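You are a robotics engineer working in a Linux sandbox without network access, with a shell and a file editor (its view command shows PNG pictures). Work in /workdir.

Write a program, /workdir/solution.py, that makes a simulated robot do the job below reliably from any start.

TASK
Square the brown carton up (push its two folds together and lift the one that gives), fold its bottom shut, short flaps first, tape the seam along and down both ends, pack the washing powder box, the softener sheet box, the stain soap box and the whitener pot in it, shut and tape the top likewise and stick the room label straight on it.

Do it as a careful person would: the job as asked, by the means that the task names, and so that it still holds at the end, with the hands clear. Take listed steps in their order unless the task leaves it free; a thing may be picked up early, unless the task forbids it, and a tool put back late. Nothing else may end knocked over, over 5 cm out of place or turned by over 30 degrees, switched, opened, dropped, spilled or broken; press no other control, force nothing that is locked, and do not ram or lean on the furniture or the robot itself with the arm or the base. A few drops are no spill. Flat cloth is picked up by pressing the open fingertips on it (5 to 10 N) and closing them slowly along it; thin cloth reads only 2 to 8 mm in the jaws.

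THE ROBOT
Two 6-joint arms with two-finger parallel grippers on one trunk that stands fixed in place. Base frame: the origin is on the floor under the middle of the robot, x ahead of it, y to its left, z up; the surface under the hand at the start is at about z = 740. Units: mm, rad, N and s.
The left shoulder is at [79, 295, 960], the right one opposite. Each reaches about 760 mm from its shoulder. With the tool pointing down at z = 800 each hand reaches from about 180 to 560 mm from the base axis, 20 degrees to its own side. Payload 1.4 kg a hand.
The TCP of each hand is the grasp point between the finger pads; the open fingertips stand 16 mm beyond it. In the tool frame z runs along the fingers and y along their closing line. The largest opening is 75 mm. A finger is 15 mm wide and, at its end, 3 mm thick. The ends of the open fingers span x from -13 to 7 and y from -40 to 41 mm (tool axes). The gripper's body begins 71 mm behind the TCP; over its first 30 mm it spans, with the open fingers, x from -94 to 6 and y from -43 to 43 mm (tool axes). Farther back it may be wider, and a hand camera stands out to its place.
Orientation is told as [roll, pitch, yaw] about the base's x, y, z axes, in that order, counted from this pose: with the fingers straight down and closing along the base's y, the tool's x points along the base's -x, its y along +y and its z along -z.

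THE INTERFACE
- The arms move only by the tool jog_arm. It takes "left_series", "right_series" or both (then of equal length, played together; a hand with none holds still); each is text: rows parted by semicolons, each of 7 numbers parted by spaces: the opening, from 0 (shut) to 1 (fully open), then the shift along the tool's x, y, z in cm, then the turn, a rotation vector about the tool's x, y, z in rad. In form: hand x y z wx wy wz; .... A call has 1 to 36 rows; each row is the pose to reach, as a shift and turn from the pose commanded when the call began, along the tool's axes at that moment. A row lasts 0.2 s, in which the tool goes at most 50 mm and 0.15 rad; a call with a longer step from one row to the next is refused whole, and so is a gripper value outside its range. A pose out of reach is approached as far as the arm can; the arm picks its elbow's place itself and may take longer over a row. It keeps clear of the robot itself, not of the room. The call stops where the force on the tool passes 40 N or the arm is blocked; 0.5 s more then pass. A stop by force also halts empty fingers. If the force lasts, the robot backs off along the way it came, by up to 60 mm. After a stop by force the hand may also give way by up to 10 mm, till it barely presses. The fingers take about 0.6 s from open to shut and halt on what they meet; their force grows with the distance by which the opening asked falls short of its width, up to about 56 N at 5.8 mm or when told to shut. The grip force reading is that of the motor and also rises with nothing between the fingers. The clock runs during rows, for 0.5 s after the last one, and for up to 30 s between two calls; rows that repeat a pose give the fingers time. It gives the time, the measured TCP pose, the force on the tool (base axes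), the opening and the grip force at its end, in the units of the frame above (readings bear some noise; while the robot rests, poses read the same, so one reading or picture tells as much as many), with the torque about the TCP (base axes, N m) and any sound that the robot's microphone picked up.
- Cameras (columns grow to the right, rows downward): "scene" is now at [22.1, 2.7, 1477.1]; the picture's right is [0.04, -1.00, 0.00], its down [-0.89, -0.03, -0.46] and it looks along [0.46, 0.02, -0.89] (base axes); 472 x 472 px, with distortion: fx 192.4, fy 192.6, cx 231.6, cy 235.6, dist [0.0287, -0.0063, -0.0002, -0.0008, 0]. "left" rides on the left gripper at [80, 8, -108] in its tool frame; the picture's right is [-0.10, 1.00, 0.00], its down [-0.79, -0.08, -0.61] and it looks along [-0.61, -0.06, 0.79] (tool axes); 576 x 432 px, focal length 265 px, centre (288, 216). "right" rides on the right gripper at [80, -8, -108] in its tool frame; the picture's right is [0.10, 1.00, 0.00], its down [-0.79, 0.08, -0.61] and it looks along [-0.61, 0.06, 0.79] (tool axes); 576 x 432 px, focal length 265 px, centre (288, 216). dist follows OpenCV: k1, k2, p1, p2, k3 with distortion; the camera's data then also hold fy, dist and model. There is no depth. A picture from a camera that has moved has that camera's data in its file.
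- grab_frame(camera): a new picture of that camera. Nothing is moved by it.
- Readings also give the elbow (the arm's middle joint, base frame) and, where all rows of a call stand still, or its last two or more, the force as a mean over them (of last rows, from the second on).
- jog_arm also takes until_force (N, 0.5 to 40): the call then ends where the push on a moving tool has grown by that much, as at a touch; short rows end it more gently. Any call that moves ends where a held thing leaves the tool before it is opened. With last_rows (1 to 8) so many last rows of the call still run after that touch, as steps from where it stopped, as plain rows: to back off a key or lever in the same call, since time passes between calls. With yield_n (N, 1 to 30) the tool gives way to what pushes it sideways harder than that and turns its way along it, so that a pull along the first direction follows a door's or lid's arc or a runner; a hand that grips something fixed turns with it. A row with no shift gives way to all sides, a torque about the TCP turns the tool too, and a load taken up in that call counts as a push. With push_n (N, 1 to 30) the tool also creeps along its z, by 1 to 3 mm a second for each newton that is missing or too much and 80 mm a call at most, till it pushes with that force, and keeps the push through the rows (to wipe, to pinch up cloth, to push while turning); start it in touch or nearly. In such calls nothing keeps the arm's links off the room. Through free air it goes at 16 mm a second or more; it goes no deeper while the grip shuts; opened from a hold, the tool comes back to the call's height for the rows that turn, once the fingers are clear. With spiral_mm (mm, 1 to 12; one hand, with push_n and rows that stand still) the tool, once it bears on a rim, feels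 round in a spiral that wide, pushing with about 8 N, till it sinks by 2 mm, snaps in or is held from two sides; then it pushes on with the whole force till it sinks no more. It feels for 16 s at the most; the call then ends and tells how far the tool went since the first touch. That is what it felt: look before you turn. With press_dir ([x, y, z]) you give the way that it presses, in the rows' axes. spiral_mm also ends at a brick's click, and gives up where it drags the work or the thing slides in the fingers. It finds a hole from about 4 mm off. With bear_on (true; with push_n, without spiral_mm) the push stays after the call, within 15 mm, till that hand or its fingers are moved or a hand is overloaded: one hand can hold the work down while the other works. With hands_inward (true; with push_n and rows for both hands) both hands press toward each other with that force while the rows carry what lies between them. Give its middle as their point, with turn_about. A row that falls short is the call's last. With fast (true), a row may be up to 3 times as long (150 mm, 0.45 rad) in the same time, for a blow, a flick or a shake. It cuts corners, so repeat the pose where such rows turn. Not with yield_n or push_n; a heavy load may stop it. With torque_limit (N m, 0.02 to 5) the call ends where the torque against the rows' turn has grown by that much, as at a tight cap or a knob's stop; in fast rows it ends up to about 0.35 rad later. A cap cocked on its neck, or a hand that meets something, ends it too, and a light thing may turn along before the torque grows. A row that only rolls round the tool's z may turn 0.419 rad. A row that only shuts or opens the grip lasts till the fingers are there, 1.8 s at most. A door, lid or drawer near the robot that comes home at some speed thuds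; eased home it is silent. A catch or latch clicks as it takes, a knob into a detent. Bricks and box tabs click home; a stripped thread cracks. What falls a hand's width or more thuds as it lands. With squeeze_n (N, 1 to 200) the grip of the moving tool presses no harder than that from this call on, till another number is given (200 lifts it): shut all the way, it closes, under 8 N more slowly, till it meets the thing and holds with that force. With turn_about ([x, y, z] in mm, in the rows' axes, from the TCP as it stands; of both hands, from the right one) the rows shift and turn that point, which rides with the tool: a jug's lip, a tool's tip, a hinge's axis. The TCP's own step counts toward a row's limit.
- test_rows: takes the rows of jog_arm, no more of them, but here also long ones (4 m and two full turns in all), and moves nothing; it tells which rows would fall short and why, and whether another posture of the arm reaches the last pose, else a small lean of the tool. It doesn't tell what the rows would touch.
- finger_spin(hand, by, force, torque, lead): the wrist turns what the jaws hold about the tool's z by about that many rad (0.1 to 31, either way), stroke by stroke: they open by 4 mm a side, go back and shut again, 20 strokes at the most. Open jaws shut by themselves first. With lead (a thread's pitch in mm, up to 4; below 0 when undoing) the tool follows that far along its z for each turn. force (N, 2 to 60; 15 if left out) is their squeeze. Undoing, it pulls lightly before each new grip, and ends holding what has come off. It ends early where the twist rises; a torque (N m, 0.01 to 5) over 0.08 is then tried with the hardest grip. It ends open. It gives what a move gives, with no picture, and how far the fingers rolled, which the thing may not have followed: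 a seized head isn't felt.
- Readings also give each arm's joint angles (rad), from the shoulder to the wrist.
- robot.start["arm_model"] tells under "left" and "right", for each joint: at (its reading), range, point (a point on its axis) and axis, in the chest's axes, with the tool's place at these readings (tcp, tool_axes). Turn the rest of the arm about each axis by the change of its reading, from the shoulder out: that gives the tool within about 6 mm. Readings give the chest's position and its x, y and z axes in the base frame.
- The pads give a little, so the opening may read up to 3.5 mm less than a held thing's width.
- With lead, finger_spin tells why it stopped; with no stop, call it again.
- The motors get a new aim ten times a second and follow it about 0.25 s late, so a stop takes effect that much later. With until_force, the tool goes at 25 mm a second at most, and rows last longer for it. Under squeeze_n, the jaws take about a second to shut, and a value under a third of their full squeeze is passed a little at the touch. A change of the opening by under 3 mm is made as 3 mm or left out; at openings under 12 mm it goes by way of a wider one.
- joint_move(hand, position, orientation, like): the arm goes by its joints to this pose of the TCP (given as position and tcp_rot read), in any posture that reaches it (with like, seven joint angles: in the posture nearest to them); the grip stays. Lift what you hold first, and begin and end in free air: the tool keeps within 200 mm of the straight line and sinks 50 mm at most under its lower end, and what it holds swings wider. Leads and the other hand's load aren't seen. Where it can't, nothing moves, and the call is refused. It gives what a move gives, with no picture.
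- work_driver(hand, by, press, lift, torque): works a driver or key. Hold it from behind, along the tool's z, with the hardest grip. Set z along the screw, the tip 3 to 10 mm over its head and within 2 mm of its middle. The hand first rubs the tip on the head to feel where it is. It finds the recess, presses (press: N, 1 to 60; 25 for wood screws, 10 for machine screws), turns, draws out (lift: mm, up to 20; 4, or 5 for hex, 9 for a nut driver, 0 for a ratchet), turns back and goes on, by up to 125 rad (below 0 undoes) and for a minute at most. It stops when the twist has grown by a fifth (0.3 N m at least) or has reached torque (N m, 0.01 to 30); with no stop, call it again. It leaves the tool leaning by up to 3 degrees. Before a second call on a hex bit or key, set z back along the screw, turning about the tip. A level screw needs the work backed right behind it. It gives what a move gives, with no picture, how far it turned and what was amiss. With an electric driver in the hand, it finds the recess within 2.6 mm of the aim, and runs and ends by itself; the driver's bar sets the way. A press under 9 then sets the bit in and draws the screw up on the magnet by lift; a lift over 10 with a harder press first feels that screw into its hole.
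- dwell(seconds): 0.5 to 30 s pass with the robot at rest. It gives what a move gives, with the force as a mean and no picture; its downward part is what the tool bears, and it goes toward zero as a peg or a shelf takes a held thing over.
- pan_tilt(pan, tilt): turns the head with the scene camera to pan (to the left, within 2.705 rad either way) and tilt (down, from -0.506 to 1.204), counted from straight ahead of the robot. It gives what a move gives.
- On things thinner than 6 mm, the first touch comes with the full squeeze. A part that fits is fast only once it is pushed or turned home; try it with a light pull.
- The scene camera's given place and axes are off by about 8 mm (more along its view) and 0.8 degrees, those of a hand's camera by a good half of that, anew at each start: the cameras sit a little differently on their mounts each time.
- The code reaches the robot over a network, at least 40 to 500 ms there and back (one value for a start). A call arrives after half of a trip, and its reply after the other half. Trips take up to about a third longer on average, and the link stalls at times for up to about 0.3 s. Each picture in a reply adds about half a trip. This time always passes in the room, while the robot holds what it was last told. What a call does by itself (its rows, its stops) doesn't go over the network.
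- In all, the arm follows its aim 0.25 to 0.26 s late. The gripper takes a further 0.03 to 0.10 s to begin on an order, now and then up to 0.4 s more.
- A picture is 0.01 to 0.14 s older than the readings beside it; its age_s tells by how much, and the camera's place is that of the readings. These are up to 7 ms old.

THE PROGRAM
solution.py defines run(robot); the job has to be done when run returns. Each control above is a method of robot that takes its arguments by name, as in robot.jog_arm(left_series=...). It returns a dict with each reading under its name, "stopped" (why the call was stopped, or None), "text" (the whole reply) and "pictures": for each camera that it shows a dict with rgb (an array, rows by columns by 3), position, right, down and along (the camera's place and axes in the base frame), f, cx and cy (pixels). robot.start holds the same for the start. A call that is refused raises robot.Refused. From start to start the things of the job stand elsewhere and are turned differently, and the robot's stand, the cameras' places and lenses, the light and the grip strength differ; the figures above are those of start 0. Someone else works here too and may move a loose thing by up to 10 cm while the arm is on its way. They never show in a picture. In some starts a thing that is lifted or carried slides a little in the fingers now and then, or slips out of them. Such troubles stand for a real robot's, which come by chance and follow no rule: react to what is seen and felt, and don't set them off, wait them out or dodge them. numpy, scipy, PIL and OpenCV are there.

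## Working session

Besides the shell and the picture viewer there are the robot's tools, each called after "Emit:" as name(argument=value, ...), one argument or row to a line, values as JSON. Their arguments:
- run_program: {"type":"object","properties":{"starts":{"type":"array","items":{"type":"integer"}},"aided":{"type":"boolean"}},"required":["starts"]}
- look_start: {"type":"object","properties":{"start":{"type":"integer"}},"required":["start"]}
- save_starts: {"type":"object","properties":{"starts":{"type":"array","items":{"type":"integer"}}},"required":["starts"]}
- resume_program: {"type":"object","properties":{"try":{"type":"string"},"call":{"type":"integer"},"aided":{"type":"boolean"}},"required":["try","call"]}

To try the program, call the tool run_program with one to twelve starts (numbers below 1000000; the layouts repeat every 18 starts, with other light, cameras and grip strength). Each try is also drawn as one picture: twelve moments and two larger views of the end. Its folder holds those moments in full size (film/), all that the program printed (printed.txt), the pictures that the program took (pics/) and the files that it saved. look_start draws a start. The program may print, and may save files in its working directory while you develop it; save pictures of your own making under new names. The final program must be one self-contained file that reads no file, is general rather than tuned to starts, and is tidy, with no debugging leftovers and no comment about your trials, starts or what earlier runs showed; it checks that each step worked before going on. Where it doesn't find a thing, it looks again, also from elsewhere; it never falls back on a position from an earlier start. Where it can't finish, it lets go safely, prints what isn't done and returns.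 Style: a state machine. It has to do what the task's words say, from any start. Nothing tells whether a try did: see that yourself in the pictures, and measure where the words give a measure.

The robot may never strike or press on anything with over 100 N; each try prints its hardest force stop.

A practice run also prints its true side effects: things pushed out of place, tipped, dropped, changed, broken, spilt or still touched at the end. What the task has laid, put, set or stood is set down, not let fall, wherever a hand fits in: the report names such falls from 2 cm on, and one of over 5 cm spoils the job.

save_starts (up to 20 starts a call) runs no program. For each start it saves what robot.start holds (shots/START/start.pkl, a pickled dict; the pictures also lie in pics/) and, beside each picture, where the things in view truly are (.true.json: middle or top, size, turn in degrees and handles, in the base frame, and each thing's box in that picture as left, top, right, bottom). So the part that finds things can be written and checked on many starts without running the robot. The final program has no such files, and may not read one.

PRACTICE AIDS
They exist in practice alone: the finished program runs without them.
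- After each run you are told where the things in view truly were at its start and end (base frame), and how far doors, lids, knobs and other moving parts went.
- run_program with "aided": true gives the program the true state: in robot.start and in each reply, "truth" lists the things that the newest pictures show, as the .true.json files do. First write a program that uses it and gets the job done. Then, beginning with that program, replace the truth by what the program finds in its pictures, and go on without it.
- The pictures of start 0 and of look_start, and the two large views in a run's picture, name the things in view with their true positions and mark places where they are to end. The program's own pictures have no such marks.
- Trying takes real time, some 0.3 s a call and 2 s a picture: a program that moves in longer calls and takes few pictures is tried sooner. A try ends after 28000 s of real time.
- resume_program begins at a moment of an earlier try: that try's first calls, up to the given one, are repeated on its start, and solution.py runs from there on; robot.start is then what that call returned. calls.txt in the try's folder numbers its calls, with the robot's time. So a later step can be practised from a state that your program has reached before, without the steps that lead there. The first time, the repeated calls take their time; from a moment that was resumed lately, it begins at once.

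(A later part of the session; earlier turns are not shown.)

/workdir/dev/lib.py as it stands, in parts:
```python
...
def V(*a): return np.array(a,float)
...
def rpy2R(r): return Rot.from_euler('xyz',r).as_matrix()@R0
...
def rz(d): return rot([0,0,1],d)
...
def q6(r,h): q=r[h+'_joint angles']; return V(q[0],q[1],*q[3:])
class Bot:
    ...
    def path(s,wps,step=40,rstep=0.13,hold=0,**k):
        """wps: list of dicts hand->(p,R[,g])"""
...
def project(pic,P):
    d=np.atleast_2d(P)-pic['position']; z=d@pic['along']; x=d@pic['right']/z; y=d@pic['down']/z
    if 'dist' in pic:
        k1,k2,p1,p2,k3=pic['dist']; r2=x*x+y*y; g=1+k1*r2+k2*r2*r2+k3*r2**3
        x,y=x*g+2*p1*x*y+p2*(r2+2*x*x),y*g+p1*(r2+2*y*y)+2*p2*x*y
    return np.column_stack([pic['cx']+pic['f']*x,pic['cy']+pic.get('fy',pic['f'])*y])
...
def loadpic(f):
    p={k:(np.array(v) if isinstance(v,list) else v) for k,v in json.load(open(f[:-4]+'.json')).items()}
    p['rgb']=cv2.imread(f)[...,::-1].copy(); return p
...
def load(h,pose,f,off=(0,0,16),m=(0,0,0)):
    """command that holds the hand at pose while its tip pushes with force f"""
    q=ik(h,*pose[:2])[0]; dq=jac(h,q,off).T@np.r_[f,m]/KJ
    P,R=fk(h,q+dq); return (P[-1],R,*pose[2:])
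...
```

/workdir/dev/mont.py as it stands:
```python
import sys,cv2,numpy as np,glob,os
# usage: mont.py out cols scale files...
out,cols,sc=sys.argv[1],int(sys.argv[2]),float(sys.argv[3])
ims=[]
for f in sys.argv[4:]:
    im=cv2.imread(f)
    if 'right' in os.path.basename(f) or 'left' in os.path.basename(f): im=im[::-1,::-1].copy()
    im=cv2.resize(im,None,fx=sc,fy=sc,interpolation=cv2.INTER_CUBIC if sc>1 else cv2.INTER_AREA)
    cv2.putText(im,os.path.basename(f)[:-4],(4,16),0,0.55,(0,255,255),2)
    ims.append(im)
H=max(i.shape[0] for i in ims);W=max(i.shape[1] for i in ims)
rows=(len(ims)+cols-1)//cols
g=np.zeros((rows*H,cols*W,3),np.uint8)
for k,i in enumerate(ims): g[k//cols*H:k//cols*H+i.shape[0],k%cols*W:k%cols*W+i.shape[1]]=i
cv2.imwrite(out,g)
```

View /workdir/tmp/m2.png

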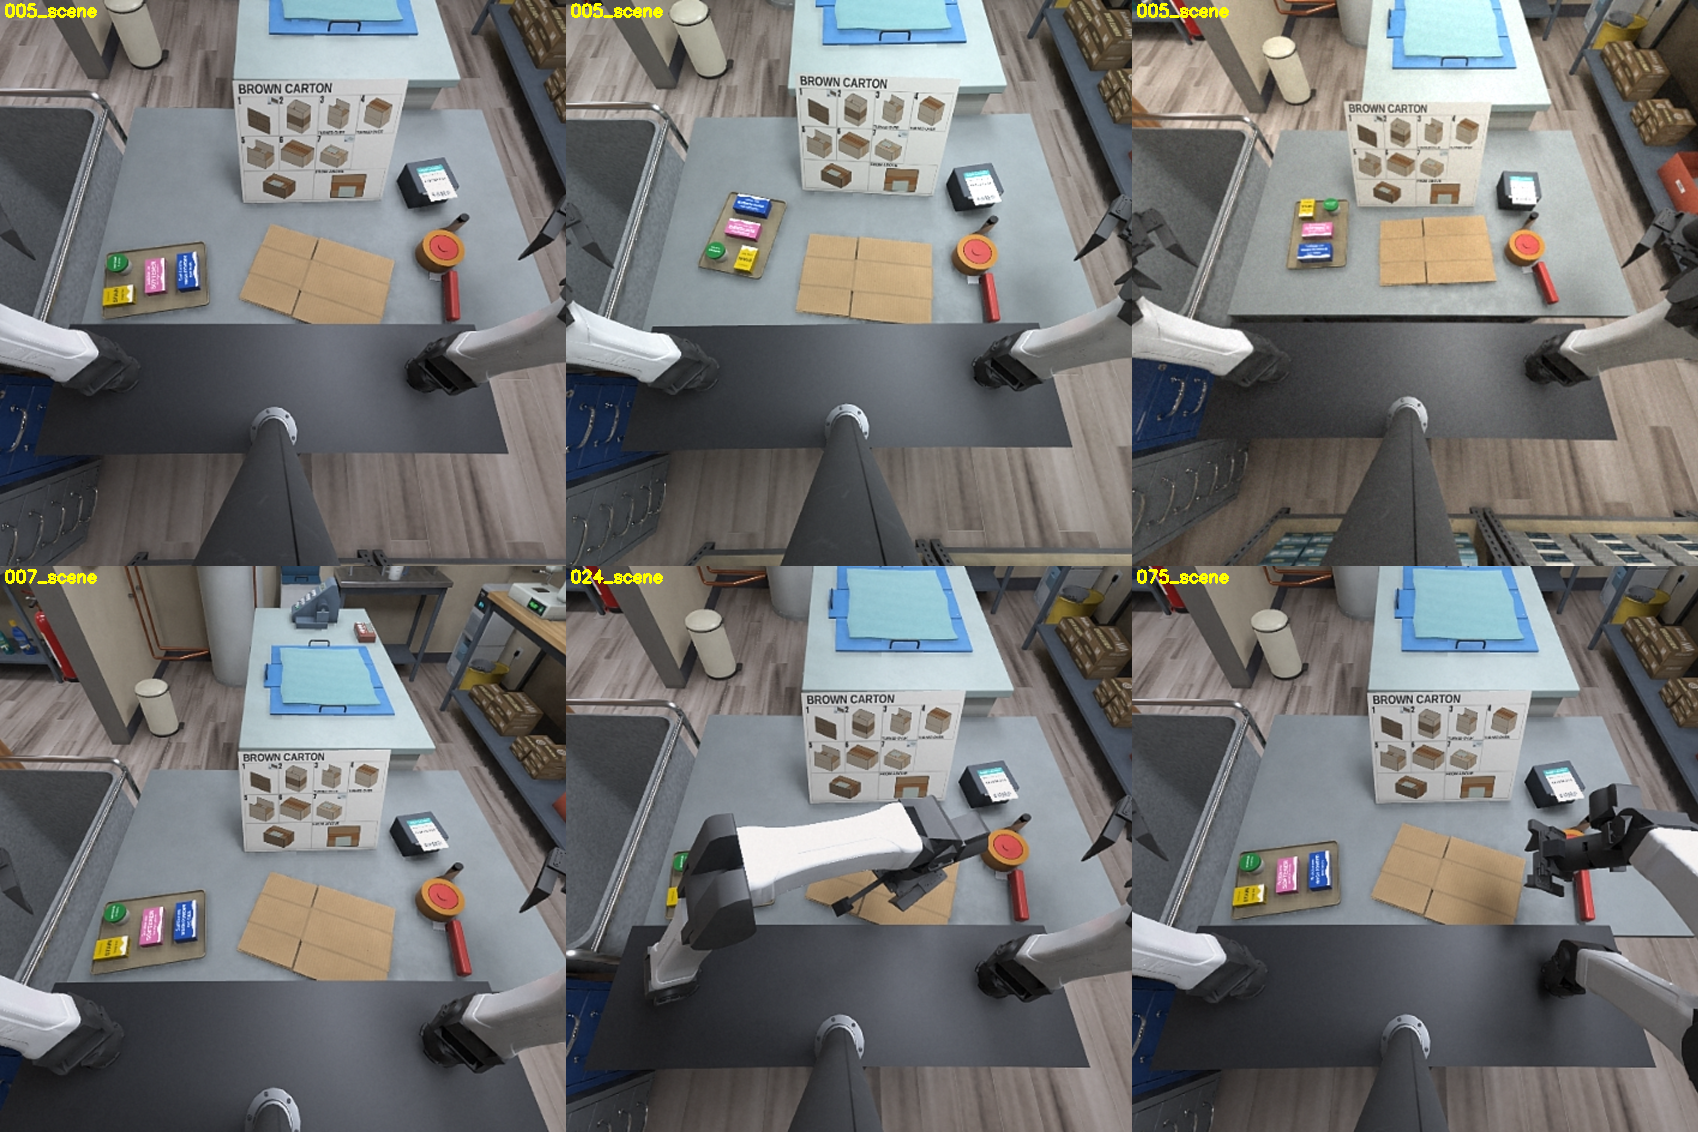

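```bash
cd /workdir; cat > dev/fit.py <<'E'
from lib import *
from scipy.optimize import least_squares
from scipy.ndimage import map_coordinates, gaussian_filter1d
def rv(w): return Rot.from_rotvec(w).as_matrix()
def camR(p): return np.column_stack([p['right'],p['down'],p['along']])
def withpose(p,pos,R): return dict(p,position=pos,right=R[:,0],down=R[:,1],along=R[:,2])
def white(p):
    """colour of the grey things in the picture"""
    a=p['rgb'].reshape(-1,3).astype(float)[::7]; a=a[(a.mean(1)>70)&(a.mean(1)<225)]
    c=np.log(a+1); ch=np.column_stack([c[:,0]-c[:,1],c[:,2]-c[:,1]]); m=np.zeros(2)
    for r in (.25,.15,.08,.05,.05):
        k=np.linalg.norm(ch-m,axis=1)<r; m=ch[k].mean(0)
    return np.median(a[k],0)
def brown(p,w=None):
    w=white(p) if w is None else w
    a=p['rgb'].astype(np.float32)/w.astype(np.float32)
    return a[...,0]-a[...,2],a.mean(2)
def samples(segs,step=8,end=4):
    """segs: (a,b,out) -> points, tangents, outward vectors"""
    P=[];T=[];O=[]
    for a,b,o in segs:
        a,b=V(*a),V(*b); L=np.linalg.norm(b-a); t=(b-a)/L
        for s in np.linspace(end,L-end,max(2,int(L/step))): P.append(a+t*s);T.append(t);O.append(o)
    return np.array(P),np.array(T),np.array(O,float)
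def normals(p,P,T,O):
    u=project(p,P); t=project(p,P+T)-u; n=np.column_stack([t[:,1],-t[:,0]]); n/=np.linalg.norm(n,axis=1)[:,None]+1e-9
    n*=np.sign(np.sum(n*(project(p,P+O)-u),1))[:,None]; return u,n
def search(f,valid,u,n,L,thr=.04):
    s=np.arange(-L-3,L+3.01,.5); q=u[:,None]+s[None,:,None]*n[:,None]
    v=map_coordinates(f,[q[...,1],q[...,0]],order=1,mode='nearest'); ok=map_coordinates(valid.astype(np.float32),[q[...,1],q[...,0]],order=1,cval=0)>.99
    g=-gaussian_filter1d(v,2,axis=1,order=1)*2
    sc=np.where(ok,g,0)*np.exp(-.5*(s/(L*.9))**2); sc[:,:4]=0; sc[:,-4:]=0
    i=sc.argmax(1); r=np.arange(len(u)); i=np.clip(i,1,len(s)-2); a,b,c=g[r,i-1],g[r,i],g[r,i+1]
    d=s[i]+.5*np.clip(.5*(a-c)/np.minimum(a-2*b+c,-1e-9),-1,1)
    return u+d[:,None]*n,(b>thr)&ok[r,i]&(b>=a)&(b>=c)
ZL,ZB=750.5,752.6
FLAT=[((-120,182,749),(120,182,749),(0,1,0)),((-123.5,-184,ZB),(123.5,-184,ZB),(0,-1,0))]
for s in (1,-1):
    FLAT+=[((s*120,180,749),(s*120,40,ZB),(s,0,0)),((s*123.5,32,ZB),(s*123.5,-182,ZB),(s,0,0))]
def fingermask(p):
    a=p['rgb'].astype(float).mean(2); m=a>45
    return cv2.erode(m.astype(np.uint8),np.ones((1,1)))>0
E
cat > tmp/cal1.py <<'E'
import sys; sys.path.insert(0,'/workdir/dev')
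from fit import *
import glob
out={}
for st,(cx,cy,a) in {4:(312.3,-118.5,-20),12:(325.9,-60.4,-7),15:(437.6,-88.0,2)}.items():
    P,T,O=samples(FLAT); Y=rz(a); P=P@Y.T+V(cx,cy,0); T=T@Y.T; O=O@Y.T
    log=pickle.load(open(f'runs/074_start{st}/state.pkl','rb'))
    for f in sorted(glob.glob(f'runs/074_start{st}/pics/*.png')):
        n=int(os.path.basename(f)[:3]); h=os.path.basename(f)[4:-4]
        if n==0 or h=='scene': continue
        p=loadpic(f); s,v=brown(p); R=camR(p); pos=p['position']
        dark=cv2.dilate((cv2.blur(v,(5,5))<.48).astype(np.uint8),np.ones((1,1)))
        big=cv2.dilate(cv2.morphologyEx(dark,cv2.MORPH_OPEN,np.ones((13,13))),np.ones((9,9)))
        valid=big==0; x=np.zeros(6)
        cam=lambda x: withpose(p,pos+x[:3],rv(x[3:]/1000)@R)
        for L in (40,30,20,12,8,5,4,4):
            u,nn=normals(cam(x),P,T,O); e,ok=search(s,valid,u,nn,L)
            r=least_squares(lambda x: np.r_[np.sum((project(cam(x),P[ok])-e[ok])*nn[ok],1),x[:3]/20*L/4,x[3:]/100*L/4],x,loss='cauchy',f_scale=L/5); x=r.x
        res=r.fun[:ok.sum()]; good=np.abs(res)<2.5
        out[st,n]=dict(h=h,f=f,x=x,P=P[ok][good],e=e[ok][good],n=nn[ok][good],q=q6(log[n][2],h),pose=(np.array(log[n][2][h+'_position']),rpy2R(log[n][2][h+'_tcp_rot'])),cmd=log[n][0][h],F=np.r_[log[n][2][h+'_wrist_force'],log[n][2][h+'_torque']],cam={k:v for k,v in p.items() if k!='rgb'})
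        if st==4: print(st,n,h,x[:3],np.degrees(x[3:]/1000),good.sum(),round(res[good].std(),2))
        im=p['rgb'][...,::-1].copy()
        for q in project(p,P): cv2.circle(im,tuple(np.int32(q)),1,(255,0,0),-1)
        for q in project(cam(x),P): cv2.circle(im,tuple(np.int32(q)),1,(0,0,255),-1)
        for q in e[ok][good]: cv2.circle(im,tuple(np.int32(q)),1,(0,255,0),-1)
        cv2.imwrite(f'tmp/c_{st}_{n:03d}_{h}.png',im)
pickle.dump(out,open('tmp/cal.pkl','wb'))
E
time python tmp/cal1.py; python dev/mont.py tmp/m.png 4 0.7 $(ls tmp/c_4_* | sed -n '1~3p')
```

```text
4 11 left [12.5 -5.8  0.4] [ 4.8 -0.2 -0.6] 59 0.38
4 13 left [ 4.1  5.5 -9.1] [ 2.9  0.  -1. ] 82 0.2
4 16 left [11.5  4.3  0.3] [ 3.7  0.7 -0.7] 94 0.29
4 18 left [11.   2.8 -0.3] [ 3.8  0.5 -0.5] 86 0.26
4 21 left [  4.1  11.4 -16.9] [ 4.5 -0.1 -1.1] 77 0.26
4 23 left [12.3  3.2 -1.7] [ 3.9 -0.1 -0.5] 79 0.26
4 26 left [11.  -1.7 -2.3] [ 4.2  0.5 -0.9] 56 0.35
4 29 left [ 7.5  3.1 -6.6] [ 2.5  1.  -1. ] 94 0.31
4 31 left [ 6.7  7.3 -4.2] [ 3.3  1.1 -0.9] 69 0.41
4 34 left [ 3.6  2.  -5.9] [ 2.5  1.4 -0.7] 89 0.39
4 36 left [10.4  5.6 -5.2] [ 2.7  0.1 -1.4] 68 0.24
4 39 left [11.4 18.5 -7.6] [ 3.5 -0.4 -1.9] 68 0.59
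4 42 left [11.9 -4.7 -6.3] [ 3.8  1.5 -1.3] 87 0.25
4 45 left [ 8.6  2.9 -9.7] [ 4.8  0.9 -0.6] 82 0.44
4 47 left [  7.3  -5.6 -12.1] [ 4.1 -2.  -0.4] 65 0.34
4 51 left [-0.7  6.  -2.6] [ 2.3  0.5 -0.5] 66 0.19
4 53 left [ 4.8  6.7 -5.8] [ 2.7  0.6 -0.5] 75 0.47
4 56 left [10.   4.8 -3.7] [ 3.7  0.  -0.7] 88 0.3
4 61 right [ 2.9 -5.   3.4] [ 1.9 -0.8  0.5] 73 0.25
4 63 right [-8.2 -2.8  7.5] [1.9 0.  0.6] 94 0.31
4 66 right [5.8 4.4 4.9] [1.  0.6 1.2] 70 0.36
4 68 right [-10.7   0.5   3.5] [ 1.1 -0.6  0.2] 76 0.35
4 71 right [-1.4  6.1 14.7] [1.9 0.6 0.8] 73 0.49
4 74 right [-0.4 -6.2  2.3] [ 1.9 -1.9  0.7] 82 0.14
4 77 right [-4.6 -8.2  3.6] [ 2.4 -1.6  0.7] 83 0.33
4 80 right [-34.5  16.2   0.2] [-0.1 -2.9  0.7] 71 0.23
4 82 right [-3.7  0.2  5.3] [1.3 0.3 0.3] 72 0.34
4 85 right [-0.6  4.3 11.4] [ 0.6 -0.9  1.4] 79 0.67
4 87 right [-0.9  2.7  5.5] [1.1 0.4 0.8] 73 0.25Traceback (most recent call last):
  File "/workdir/tmp/cal1.py", line 20, in <module>
    out[st,n]=dict(h=h,f=f,x=x,P=P[ok][good],e=e[ok][good],n=nn[ok][good],q=q6(log[n][2],h),pose=(np.array(log[n][2][h+'_position']),rpy2R(log[n][2][h+'_tcp_rot'])),cmd=log[n][0][h],F=np.r_[log[n][2][h+'_wrist_force'],log[n][2][h+'_torque']],cam={k:v for k,v in p.items() if k!='rgb'})
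                                                                               ~~~^^^
KeyError: 90

real	0m2.717s
user	0m2.562s
sys	0m0.161s
```

```bash
cd /workdir; tail -5 runs/074_start4/printed.txt; tail -5 runs/074_start4/calls.txt; python -c "
import pickle
for s in (4,12,15):
    l=pickle.load(open(f'runs/074_start{s}/state.pkl','rb')); print(s,len(l),max(l))
"; ls runs/074_start4/pics/*.png | tail -4;  ls runs/074_start12/pics/*.png | tail -4; ls -la runs/074_start4/
```

```text
[ 312.3 -118.5  740. ] -20.0
  # 76 ["right hand out of reach, approached as far as the arm can: row 7 (row 7: the arm would meet the robot's body; "]
  # 87 ['right hand out of reach, approached as far as the arm can: row 28 (row 28: joint 4 at its end (1 is at the sho']
83 164.2 s grab_frame
84 167.0 s jog_arm
85 167.1 s grab_frame
86 167.1 s grab_frame
87 173.3 s jog_arm
4 87 87
12 87 87
15 87 87
runs/074_start4/pics/100_right.png
runs/074_start4/pics/102_right.png
runs/074_start4/pics/105_right.png
runs/074_start4/pics/106_scene.png
runs/074_start12/pics/101_right.png
runs/074_start12/pics/104_right.png
runs/074_start12/pics/106_right.png
runs/074_start12/pics/107_scene.png
total 1484
drwxr-xr-x  4 agent agent    4096 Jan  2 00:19 .
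drwxr-xr-x 81 agent agent    4096 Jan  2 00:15 ..
-rw-r--r--  1 agent agent    1720 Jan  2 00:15 arm.pkl
-rw-r--r--  1 agent agent    1726 Jan  1  1970 calls.txt
drwxr-xr-x  2 agent agent    4096 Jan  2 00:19 film
-rw-r--r--  1 agent agent 1251061 Jan  1  1970 film.png
drwxr-xr-x  2 agent agent    4096 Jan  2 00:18 pics
-rw-r--r--  1 agent agent     273 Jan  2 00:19 printed.txt
-rw-r--r--  1 agent agent    1261 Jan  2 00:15 solution.py
-rw-r--r--  1 agent agent  225820 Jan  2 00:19 state.pkl
-rw-r--r--  1 agent agent    2735 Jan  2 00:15 truth.pkl
```

```bash
cd /workdir; python - <<'E'
import re
s=open('tmp/cal1.py').read()
s=s.replace("for f in sorted(glob.glob(f'runs/074_start{st}/pics/*.png')):\n        n=int(os.path.basename(f)[:3]); h=os.path.basename(f)[4:-4]\n        if n==0 or h=='scene': continue",
"calls=[int(l.split()[0]) for l in open(f'runs/074_start{st}/calls.txt') if 'grab_frame' in l]\n    for n,f in zip(calls,sorted(glob.glob(f'runs/074_start{st}/pics/*.png'))[3:]):\n        h=os.path.basename(f)[4:-4]\n        if h=='scene': continue")
s=s.replace("if st==4: print(st,n,h,x[:3],np.degrees(x[3:]/1000),good.sum(),round(res[good].std(),2))","pp,RR=out[st,n]['pose']; out[st,n]['m']=(RR.T@(pos-pp),RR.T@R)\n        if n<16 or n>82: print(st,n,h,x[:3],np.degrees(x[3:]/1000),good.sum(),round(res[good].std(),2),RR.T@(pos-pp))")
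open('tmp/cal1.py','w').write(s)
E
rm tmp/c_*; python tmp/cal1.py; python dev/mont.py tmp/m.png 4 0.7 $(ls tmp/c_12_* | sed -n '1~3p')
```

```text
4 9 left [12.5 -5.8  0.4] [ 4.8 -0.2 -0.6] 59 0.38 [  80.3    7.8 -107.9]
4 11 left [ 4.1  5.5 -9.1] [ 2.9  0.  -1. ] 82 0.2 [  79.7    8.  -108.1]
4 13 left [11.5  4.3  0.3] [ 3.7  0.7 -0.7] 94 0.29 [  79.8    7.8 -108.3]
4 15 left [11.   2.8 -0.3] [ 3.8  0.5 -0.5] 86 0.26 [  80.     8.5 -107.9]
4 83 right [ 1.6 -6.7 -0.5] [ 2.2 -2.   0.1] 80 0.19 [  79.2   -7.3 -107.4]
4 85 right [ -7.5 -12.    0.2] [ 2.3 -0.8  1. ] 65 0.4 [  79.3   -7.6 -107.7]
12 9 left [ 6.   2.4 12.3] [ 4.4 -1.2 -0.8] 90 0.17 [  80.3    8.  -108.2]
12 11 left [-1.8  6.2  5.3] [ 3.1 -2.8 -1.2] 81 0.24 [  80.1    7.6 -108.2]
12 13 left [9.9 9.8 2.9] [ 2.4  0.1 -2.6] 92 0.68 [  80.1    8.1 -108.4]
12 15 left [-1.3 -0.8  6. ] [ 4.1 -1.2 -0.9] 105 0.27 [  80.     8.1 -108. ]
12 83 right [ 3.1 -4.3  1.8] [-0.9  0.3  0.3] 100 0.3 [  79.1   -8.1 -109.1]
12 85 right [0.8 0.6 6.3] [ 0.9  0.4 -0.5] 77 0.24 [  80.1   -8.3 -108.8]
15 9 left [ 3.7  5.6 -7.4] [-1.5  2.  -0. ] 87 0.53 [  79.7    8.6 -107.9]
15 11 left [-2.2 -0.9 -4. ] [-1.3  0.9 -0.6] 93 0.24 [  79.7    9.3 -107.3]
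15 13 left [-13.4   4.7  -2.1] [-1.  -0.7  1.3] 83 0.33 [  79.8    8.1 -107.9]
15 15 left [15.6 79.8  9.2] [-5.2  5.  -5. ] 51 0.67 [  79.5    7.9 -107.5]
15 83 right [-3.6  3.9  5.8] [-1.  -1.4 -3.1] 88 0.27 [  79.5   -7.9 -108.7]
15 85 right [-0.9  2.2 -2.2] [-1.3 -1.5 -2.1] 92 0.37 [  80.3   -7.6 -108.5]
```

View /workdir/tmp/m.png

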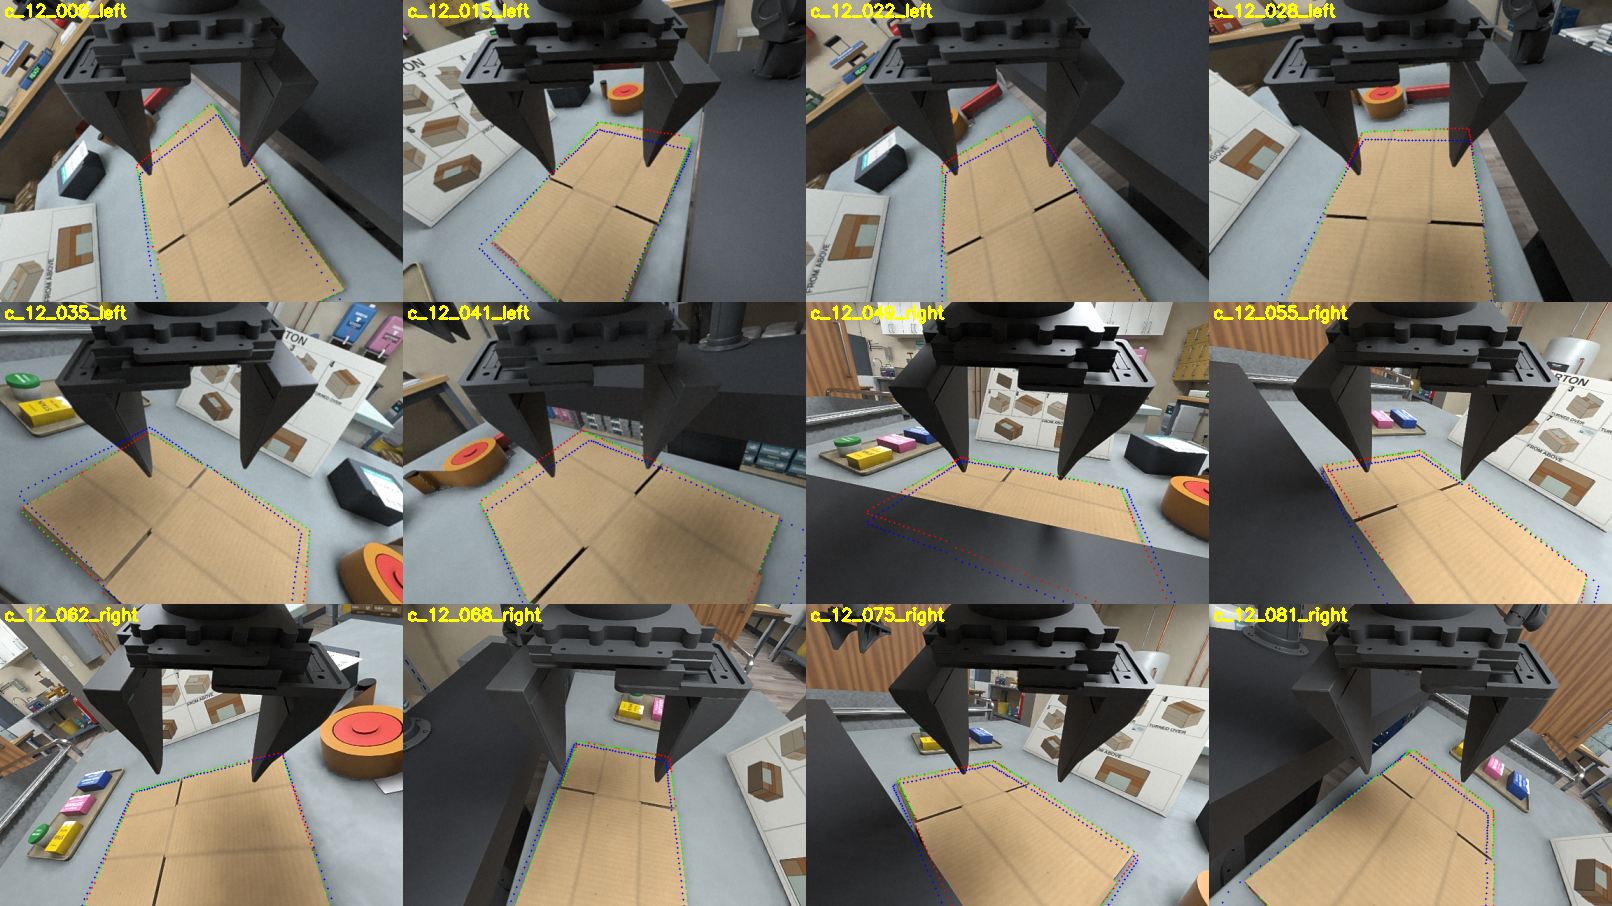

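```bash
cd /workdir; cat > tmp/cal2.py <<'E'
import sys; sys.path.insert(0,'/workdir/dev')
from fit import *
D=pickle.load(open('tmp/cal.pkl','rb'))
def fast(h,q):
    s=SIDE[h]; P=[];A=[]
    def Rz(a): c,n=np.cos(a),np.sin(a); return np.array([[c,-n,0],[n,c,0],[0,0,1]])
    def Ry(a): c,n=np.cos(a),np.sin(a); return np.array([[c,0,n],[0,1,0],[-n,0,c]])
    def Rx(a): c,n=np.cos(a),np.sin(a); return np.array([[1,0,0],[0,c,-n],[0,n,c]])
    p=V(60,300*s,960); P.append(p); A.append(V(0,0,-s))
    R=Rz(-s*q[0]); p=p+R@V(20,0,0); P.append(p); A.append(R[:,1])
    R=R@Ry(q[1]); p=p+R@V(0,0,264); P.append(p); A.append(R[:,1])
    R=R@Ry(q[2]-np.pi/2); p=p+R@V(245,0,60); P.append(p); A.append(R[:,1])
    R=R@Ry(q[3]-np.pi/2); p=p+R@V(0,0,-74); P.append(p); A.append(s*R[:,0])
    R=R@Rx(s*(q[4]-np.pi/2)); P.append(p); A.append(s*R[:,2])
    R=R@Rz(s*q[5])@R0
    return np.array(P),np.array(A),p+R@V(44,0,166.3),R
def grav(h,q):
    P,A,p,R=fast(h,q); M=[((P[1]+P[2])/2,1.2,2),((P[2]+P[3])/2,1.0,3),(P[3],.5,4),(P[4],.4,5),(p+R@V(-30,0,-95),.7,6)]
    t=np.zeros(6)
    for c,m,k in M:
        for j in range(k): t[j]+=A[j]@np.cross((c-P[j])/1000,V(0,0,-9.81*m))
    return t
for d in D.values():
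    d['tau']=grav(d['h'],d['q']); d['qc']=ik(d['h'],*d['cmd'])[0]; d['dir']=np.sign(d['qc']-d['q'])
    P,A,p,R=fast(d['h'],d['q']); d['fk']=(p,R)
def campose(d,dq,m):
    P,A,p,R=fast(d['h'],d['q']+dq); p0,Ra=d['fk']; c=d['cam']
    t=Ra.T@(c['position']-p0); Rm=Ra.T@camR(c)
    return withpose(c,p+R@(t+m[:3]),R@rv(m[3:]/1000)@Rm)
def resid(d,c): return np.sum((project(c,d['P'])-d['e'])*d['n'],1)
if __name__=='__main__':
  for mode in ('mount','off','off+flex','off+flex+play'):
    print(mode)
    for st in (4,12,15):
      for h in SIDE:
        ds=[d for k,d in D.items() if k[0]==st and d['h']==h and np.abs(d['x'][:3]).max()<30]
        def dq(x,d):
            o=np.zeros(6)
            if 'off' in mode: o=o+x[6:12]/1000
            if 'flex' in mode: o=o+x[12:18]*d['tau']/1000
            if 'play' in mode: o=o+x[18:24]*np.tanh(d['tau']/.05)/1000
            return o
        def f(x): return np.concatenate([resid(d,campose(d,dq(x,d),x[:6]))[::3] for d in ds]+[x[:3]/2,x[3:6]/4,x[6:12]/20,x[12:18]/20,x[18:]/10])
        r=least_squares(f,np.zeros(24),loss='cauchy',f_scale=2); x=r.x
        print(st,h[0],len(ds),'med px %.2f rms %.2f'%(np.median(abs(r.fun[:-24])),r.fun[:-24].std()),'mount',x[:6],'off',x[6:12],*(['flex',x[12:18]] if 'flex' in mode else []),*(['play',x[18:]] if 'play' in mode else []))
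  print(np.array([d['tau'] for d in D.values()]).mean(0),np.array([d['tau'] for d in D.values()]).std(0))
E
time python tmp/cal2.py
```

```text
mount
4 l 18 med px 6.42 rms 16.06 mount [-22.3  -2.5   7.    3.6  62.5  35.4] off [0. 0. 0. 0. 0. 0.]
4 r 17 med px 2.50 rms 5.49 mount [ 26.4   1.9  -1.1 -13.6 -58.4 -10.1] off [0. 0. 0. 0. 0. 0.]
12 l 18 med px 4.09 rms 9.42 mount [-19.6  -2.1  -3.6 -30.2  73.   45.9] off [0. 0. 0. 0. 0. 0.]
12 r 18 med px 2.13 rms 5.82 mount [  1.6   0.   -0.7 -18.5   4.5 -14.6] off [0. 0. 0. 0. 0. 0.]
15 l 17 med px 2.16 rms 4.78 mount [ -0.8  -2.1   1.3  16.9  -4.7 -15.4] off [0. 0. 0. 0. 0. 0.]
15 r 18 med px 2.71 rms 6.61 mount [-3.2 -3.1 -3.5 30.5 -3.1 19.6] off [0. 0. 0. 0. 0. 0.]
off
4 l 18 med px 1.08 rms 1.83 mount [-4.5  3.9  3.8  4.6  0.2 -0.4] off [-25.7   2.8  20.7  22.6   4.6 -47.1]
4 r 17 med px 0.58 rms 1.04 mount [  4.7   0.  -10.1  -0.   -1.8  -0.8] off [-13.9   4.9   0.7 -11.2 -38.3 -22.7]
12 l 18 med px 0.91 rms 2.07 mount [ 1.8 -0.3 -5.   6.  12.5  0.4] off [ -9.4   2.5   8.9  13.2  29.7 -46. ]
12 r 18 med px 0.67 rms 1.88 mount [  2.5   2.1  -0.4 -11.   -6.2  -1. ] off [-25.8  -9.6   8.2  18.7  -7.7 -28.3]
15 l 17 med px 0.72 rms 1.84 mount [-3.3 -0.4 -2.9 -0.9  1.3 -0.2] off [-14.5  13.5  -7.5   1.5 -35.1   4.7]
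15 r 18 med px 0.58 rms 1.11 mount [ 2.4 -6.5 -2.   0.9 -4.9  1.7] off [  9.5  -4.    3.3 -13.2  40.6  35.5]
off+flex
4 l 18 med px 0.80 rms 1.62 mount [-1.8  3.1 -0.9  2.6 -8.1 -0.4] off [-21.9  64.7   3.3  42.1   7.3 -40.4] flex [  0.   -3.   -3.6 -10.7 -31.4  31.4]
4 r 17 med px 0.43 rms 0.87 mount [  4.3   0.3 -10.9   0.2  -0.2  -0.8] off [-11.6 -19.7  24.6 -22.8 -36.3 -20.6] flex [  0.    2.2  -1.4  21.5 -16.8 -11.5]
12 l 18 med px 0.72 rms 1.76 mount [ 4.7 -3.5 -5.5 -1.5  4.4  1.5] off [ -9.1  52.8  38.5  36.   28.7 -43.3] flex [  0.   -2.4 -13.7  12.9 -21.5 106.2]
12 r 18 med px 0.55 rms 1.73 mount [  4.1   1.2   1.7 -12.5  -9.2  -1.1] off [-25.8  -3.1  32.   26.3  -7.7 -27.7] flex [ 0.  -0.4 -7.1 20.5 -9.  -0. ]
15 l 17 med px 0.66 rms 1.87 mount [-3.4 -0.3 -3.  -0.1  1.  -0.3] off [-14.6   7.8 -11.9  -3.5 -35.1   3.8] flex [ 0.   0.3  2.1 -1.6 -4.6  7.2]
15 r 18 med px 0.39 rms 0.92 mount [ 1.1 -7.4 -2.5 -1.5 -2.   1.6] off [  8.1 -22.8  22.1 -25.8  40.4  33.7] flex [  0.    1.6  -0.7   6.4 -13.7  13.3]
off+flex+play
4 l 18 med px 0.78 rms 1.61 mount [-1.4  3.3 -1.1  3.1 -9.5 -0.4] off [-21.9  61.9   5.1  26.    7.4 -40.8] flex [ -0.   -3.2  -4.  -13.2 -42.2  -0.1] play [-0.   4.8  1.3 15.3  1.2  6. ]
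4 r 17 med px 0.45 rms 0.87 mount [  4.3   0.5 -10.7   0.5  -0.2  -0.9] off [-11.6 -14.4  11.9 -21.4 -36.2 -20.2] flex [ -0.    2.1   0.1  15.  -17.   -1.4] play [ 0.  -3.3  2.8  1.3  0.3 -6.4]
12 l 18 med px 0.77 rms 1.75 mount [ 4.1 -3.4 -5.5 -1.3  5.6  1.5] off [ -9.   47.5  36.1  25.6  28.7 -44.3] flex [  0.   -2.5 -14.   10.8 -32.4  -1.4] play [-0.   5.3  5.3  9.3  2.   9.8]
12 r 18 med px 0.51 rms 1.70 mount [  3.9   0.9   1.2 -13.   -8.3  -1. ] off [-24.3  -2.2  41.7  20.8  -6.6 -26.9] flex [ -0.   -0.5  -9.7  20.6 -25.1  -2.4] play [-0.  -0.6  5.4  3.9  2.3  0.3]
15 l 17 med px 0.62 rms 1.75 mount [-3.8 -0.2 -2.4 -0.1  1.3 -0.3] off [-14.6   5.6 -10.2  -3.5 -34.7   3.7] flex [ -0.    0.1   2.9  -4.  -30.   -0.5] play [-0.   1.4 -2.4 -0.8  4.5  1.8]
15 r 18 med px 0.38 rms 0.91 mount [ 1.1 -7.2 -2.8 -1.3 -2.3  1.6] off [  8.1 -16.2  20.7 -27.1  40.5  33.9] flex [-0.   1.2 -1.1  1.5 -9.4  1.3] play [ 0.  -3.6  4.3  1.2 -1.1  2. ]
[0.  6.3 5.4 0.3 0.  0. ] [0.  2.7 0.2 0.2 0.1 0. ]
real	0m14.109s
user	0m19.640s
sys	0m0.051s
```

```bash
cd /workdir
cat > tmp/cal3.py <<'E'
import sys; sys.path[:0]=['/workdir/dev','/workdir/tmp']
from cal2 import *
np.set_printoptions(precision=1)
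print('fk vs read', np.abs(np.array([d['fk'][0]-d['pose'][0] for d in D.values()])).max(0), np.max([np.degrees(Rot.from_matrix(d['fk'][1]@d['pose'][1].T).magnitude()) for d in D.values()]))
for st in (4,12,15):
  for h in SIDE:
    ds=[d for k,d in D.items() if k[0]==st and d['h']==h]
    e=np.array([d['qc']-d['q'] for d in ds[1:]])*1000; mv=np.diff([d['qc'] for d in ds],axis=0); tau=np.array([d['tau'] for d in ds[1:]]); o=[]
    for j in range(6):
        k=(abs(mv[:,j])>.06)&(abs(e[:,j])<60); A=np.column_stack([np.ones(k.sum()),np.sign(mv[k,j])]); c=np.linalg.lstsq(A,e[k,j],rcond=None)[0]
        o.append('%5.1f%+5.1f(%3.1f)'%(c[0],c[1],(A@c-e[k,j]).std()))
    print(st,h[0],' '.join(o))
def tips(p):
    g=p['rgb'].astype(np.float32).mean(2); o=[]
    for x0,x1 in ((180,250),(326,396)):
        w=g[150:230,x0:x1]; m=(w<75).astype(np.uint8); n,l,s,c=cv2.connectedComponentsWithStats(m)
        k=np.bincount(l[-1][l[-1]>0]).argmax(); ys,xs=np.nonzero(l==k); y=ys.min(); o.append((xs[ys<=y+3].mean()+x0,y+150))
    return np.array(o)
for st in (4,12,15):
  for h in SIDE:
    ds=[d for k,d in D.items() if k[0]==st and d['h']==h and np.abs(d['x'][:3]).max()<30]
    t=np.median([tips(loadpic(d['f'])) for d in ds],axis=0)
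    def f(x): return np.concatenate([resid(d,campose(d,x[6:]/1000,x[:6]))[::3] for d in ds]+[x[:3]/2,x[3:6]/4,x[6:12]/20])
    x=least_squares(f,np.zeros(12),loss='cauchy',f_scale=1).x; d=ds[0]; c=campose(d,x[6:]/1000,x[:6]); _,_,p,R=fast(h,d['q']+x[6:]/1000)
    pr=project(c,p+np.array([(0,-39,16),(0,39,16)])@R.T)
    print(st,h[0],'seen',t.ravel(),'pred',pr.ravel(),'diff',(t-pr).ravel(),x[:6])
ims=[cv2.resize(cv2.imread(D[k]['f'])[140:260,160:420],None,fx=3,fy=3,interpolation=cv2.INTER_CUBIC) for k in [list(D)[i] for i in (0,20,40,60,75,95)]]
cv2.imwrite('tmp/m.png',np.vstack([np.hstack(ims[i:i+2]) for i in (0,2,4)]))
E
python tmp/cal3.py
```

```text
fk vs read [0.8 0.6 0.6] 0.21363096685140337
4 l   0.8 +5.3(1.1)  -1.4+22.7(3.5)  -1.7+20.4(3.7)  -1.6+17.7(3.7)   0.5+15.8(2.8)   1.4+19.6(2.2)
4 r  -0.0 +7.6(3.1)  -1.1+12.9(3.5)  -2.9+18.4(2.8)  -0.5+16.6(1.8)  -5.5+10.2(17.6)   4.9+21.8(14.0)
12 l   0.7 +7.1(2.1)  -0.1+18.6(2.7)  -2.2+18.1(4.0)  -1.6+18.5(2.7)  -0.5+18.5(4.4)   0.5+19.4(2.9)
12 r  -0.1 +8.2(3.3)   2.2+13.1(4.3)  -4.1+18.1(4.4)   0.9+19.0(5.1)  -1.8+20.0(5.6)  -3.2+20.8(5.0)
15 l   1.7 +9.1(2.8)  -1.8+24.3(3.6)  -0.4+17.8(4.3)  -1.8+17.9(4.0)  -1.0+17.2(3.9)   0.5+16.0(3.5)
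15 r   0.8 +8.2(2.8)   3.4+17.8(5.7)  -5.2+20.3(3.8)  -0.2+20.0(3.9)  -1.4+14.3(4.4)  -1.4+19.2(4.1)
4 l seen [210.9 193.  356.7 181. ] pred [210.  196.4 354.3 184.3] diff [ 0.8 -3.4  2.4 -3.3] [-4.7  3.3  3.   2.5  0.6 -0.2]
4 r seen [218.4 178.  353.7 189. ] pred [220.1 183.5 351.4 194.8] diff [-1.7 -5.5  2.3 -5.8] [  4.2   0.4 -10.1   0.8  -0.6  -0.6]
12 l seen [225.1 194.  362.5 182. ] pred [221.8 200.3 355.7 190.1] diff [ 3.3 -6.3  6.8 -8.1] [ 2.1  1.8 -5.8 10.4 11.4 -0.5]
12 r seen [211.8 177.  350.7 188. ] pred [213.3 189.  351.6 199.3] diff [ -1.5 -12.   -0.9 -11.3] [  2.5   1.8  -0.2 -11.8  -6.2  -0.6]
15 l seen [215.1 185.  363.2 172. ] pred [218.5 191.9 357.2 179.8] diff [-3.4 -6.9  6.  -7.8] [-3.3 -0.2 -3.8 -0.6  1.2 -0.2]
15 r seen [230.  181.  372.8 194. ] pred [227.3 189.  364.1 196.5] diff [ 2.7 -8.   8.7 -2.5] [ 3.2 -1.6 -1.8  1.2 -6.  40. ]
```

View /workdir/tmp/m.png

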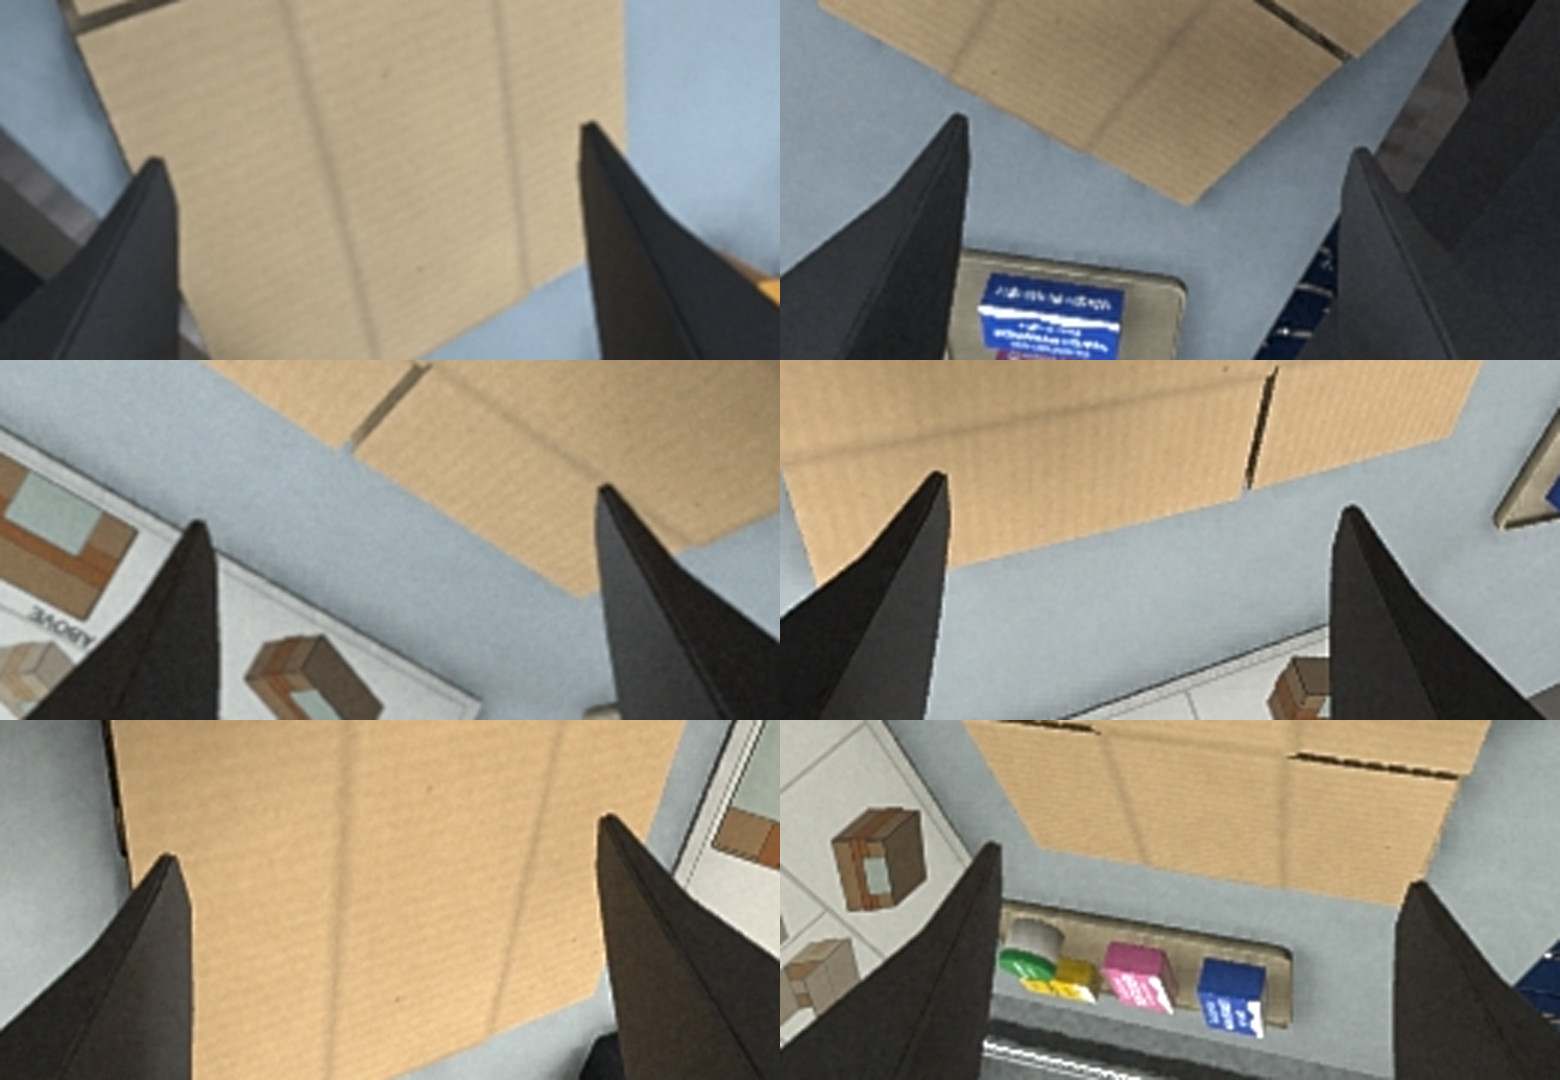

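```bash
cd /workdir; cat > tmp/cal4.py <<'E'
import sys; sys.path[:0]=['/workdir/dev','/workdir/tmp']
from cal2 import *
def tips(p):
    g=p['rgb'].astype(np.float32).mean(2); o=[]
    for x0,x1 in ((180,250),(326,396)):
        w=g[150:230,x0:x1]; m=(w<75).astype(np.uint8); n,l,s,c=cv2.connectedComponentsWithStats(m)
        k=np.bincount(l[-1][l[-1]>0]).argmax(); ys,xs=np.nonzero(l==k); y=ys.min(); o.append((xs[ys<=y+3].mean()+x0,y+150))
    return np.array(o)
DS={(st,h):[d for k,d in D.items() if k[0]==st and d['h']==h and np.abs(d['x'][:3]).max()<30] for st in (4,12,15) for h in SIDE}
TP={k:np.median([tips(loadpic(d['f'])) for d in ds],axis=0) for k,ds in DS.items()}
def tipres(d,x,T,t):
    c=campose(d,x[6:12]/1000,x[:6]); _,_,p,R=fast(d['h'],d['q']+x[6:12]/1000)
    return (project(c,p+np.array([(T[0],-T[1],T[2]),(T[0],T[1],T[2])])@R.T)-t).ravel()
def dq(x,d,fl): return x[6:12]/1000+fl[:6]*(d['tau']-V(0,6.3,5.4,.3,0,0))/1000+fl[6:]*np.tanh(d['tau']/.05)*V(0,0,0,1,1,1)/1000
def allres(z):
    o=[z[:3]-V(3,39,16),z[3:9]/30,z[9:15]/30]
    for i,(k,ds) in enumerate(DS.items()):
        x=z[15+12*i:27+12*i]; o+=[resid(d,campose(d,dq(x,d,z[3:15]),x[:6]))[::6] for d in ds]+[x[:3]/3,x[3:6]/5,x[6:]/25,4*tipres(ds[0],x,z[:3],TP[k])]
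    return np.concatenate(o)
z=least_squares(allres,np.r_[3,39,16,np.zeros(84)],loss='cauchy',f_scale=1.5,max_nfev=25).x
print('tip',z[:3],'flex',z[3:9],'play',z[9:15])
for i,(k,ds) in enumerate(DS.items()):
    x=z[15+12*i:27+12*i]; r=np.concatenate([resid(d,campose(d,dq(x,d,z[3:15]),x[:6])) for d in ds]); print(k,x,'med %.2f'%np.median(abs(r)),tipres(ds[0],x,z[:3],TP[k]))
rng=np.random.default_rng(0)
for N in (3,4,6,8):
    E=[]
    for i,(k,ds) in enumerate(DS.items()):
        x0=z[15+12*i:27+12*i]
        for rep in range(5):
            sub=[ds[j] for j in rng.choice(len(ds),N,replace=False)]
            f=lambda x: np.concatenate([resid(d,campose(d,dq(x,d,z[3:15]),x[:6]))[::6] for d in sub]+[x[:3]/3,x[3:6]/5,x[6:]/25,4*tipres(ds[0],x,z[:3],TP[k])])
            x=least_squares(f,np.zeros(12),loss='cauchy',f_scale=1.5).x
            E.append(np.mean([np.linalg.norm(fast(d['h'],d['q']+x[6:]/1000)[2]-fast(d['h'],d['q']+x0[6:]/1000)[2]) for d in ds]))
    print(N,'tcp err mean %.1f max %.1f'%(np.mean(E),np.max(E)))
E
time python tmp/cal4.py
```

```text
tip [ 4.  39.6 18.2] flex [ -0.    0.3  -0.6   4.6 -21.2  -0.2] play [0.  0.  0.  1.2 1.6 1.3]
(4, 'left') [ -3.    2.6   3.1  -3.1  -4.2  17.1 -26.2   8.7  15.6  22.6   5.3 -25.5] med 0.98 [ 0.3 -2.1  0.5 -5.2]
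(4, 'right') [  4.7   0.2  -7.9   2.2  -0.6  -6.2 -11.3   2.6  -6.1  -2.7 -36.  -14.6] med 0.51 [ 0.1 -0.  -0.1  1.5]
(12, 'left') [  2.8  -1.2  -4.2  -1.6   8.6  21.2 -10.5   5.3   6.4  11.9  28.7 -25.5] med 0.90 [ 0.   2.  -0.1 -0.1]
(12, 'right') [  1.7   3.3  -3.1  -7.1  -4.7  -2.  -23.6  -5.1  14.1   7.6  -6.3 -23.9] med 0.65 [-0.1 -0.   0.5  0.2]
(15, 'left') [ -3.6   0.3  -2.5   0.8   1.3   0.9 -14.9  10.6  -4.8  -1.2 -35.6   5. ] med 0.74 [ 0.2 -0.1 -5.3  0.2]
(15, 'right') [  3.   -5.9  -2.3  -1.8  -5.3  15.2  13.   -0.8  -0.8 -12.3  44.7  25.4] med 0.56 [-0.1 -1.5 -4.2 -4. ]
3 tcp err mean 4.0 max 7.8
4 tcp err mean 2.7 max 8.3
6 tcp err mean 2.4 max 5.0
8 tcp err mean 1.6 max 5.1
real	0m44.674s
user	0m46.077s
sys	0m0.175s
```

```bash
cd /workdir; cat > tmp/cal5.py <<'E'
import sys; sys.path[:0]=['/workdir/dev','/workdir/tmp']
from cal2 import *
DS={(st,h):[d for k,d in D.items() if k[0]==st and d['h']==h and np.abs(d['x'][:3]).max()<30] for st in (4,12,15) for h in SIDE}
for k,ds in DS.items():
    o=[]
    for mode in ('none','dir','flex','xyz','scale'):
        def cam(x,d):
            dq=x[6:12]/1000
            if mode=='dir': dq=dq+x[12:]*d['dir']/1000
            if mode=='flex': dq=dq+x[12:]*d['tau']/1000
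            if mode=='scale': dq=dq+x[12:]*(d['q']-V(0,.3,1.5,1.5,1.57,0))/1000
            c=campose(d,dq,x[:6])
            if mode=='xyz': c['position']=c['position']+x[12:15]; c=withpose(c,V(400,-80,750)+rv(x[15:]/1000)@(c['position']-V(400,-80,750)),rv(x[15:]/1000)@camR(c))
            return c
        f=lambda x: np.concatenate([resid(d,cam(x,d))[::4] for d in ds]+[x[:3]/3,x[3:6]/5,x[6:]/25])
        r=least_squares(f,np.zeros(18),loss='cauchy',f_scale=1.5); o.append('%s %.2f %s'%(mode,np.median(abs(r.fun[:-18])),np.round(r.x[12:]).astype(int) if mode!='none' else ''))
    print(k,' '.join(o))
E
time python tmp/cal5.py
```

```text
(4, 'left') none 0.94  dir 0.69 [-2 -3  0  0  0 -6] flex 0.78 [  0  -3  -4  -8 -35  57] xyz 0.48 [18 -3 -1 17 -7 -7] scale 0.65 [-17 -25 -13 -19  -2  -5]
(4, 'right') none 0.55  dir 0.42 [-3  0  0  1 -3  1] flex 0.42 [  0   2  -3  23 -16  -9] xyz 0.39 [  3  -2   3  -9 -25  -4] scale 0.48 [ -1 -14 -21 -33  -1   1]
(12, 'left') none 0.85  dir 0.58 [-5 -1  1 -1 -2 -3] flex 0.66 [  0  -2 -12  13 -17  58] xyz 0.54 [ 11  -6   2  13 -13  -5] scale 0.70 [-17 -20 -10 -18  -5  -5]
(12, 'right') none 0.70  dir 0.49 [-4 -2 -1  0  0 -3] flex 0.49 [  0  -1  -7  20 -10  -5] xyz 0.38 [ 11  -2   0   2 -10   0] scale 0.47 [-11  -7  -2 -10  -4   0]
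(15, 'left') none 0.71  dir 0.53 [-3  0  0  0 -2 -1] flex 0.59 [ 0  0  4  0 -6  2] xyz 0.66 [  5   6   5   6 -10  -1] scale 0.63 [-13  -4  -3   1 -10  -1]
(15, 'right') none 0.56  dir 0.51 [-4  0  0  0 -1 -2] flex 0.40 [  0   2  -1   6 -13  15] xyz 0.34 [ -3   3   7   6 -15  -1] scale 0.37 [-4  5 -3 -1  6 -1]
real	0m15.018s
user	0m14.625s
sys	0m0.104s
```

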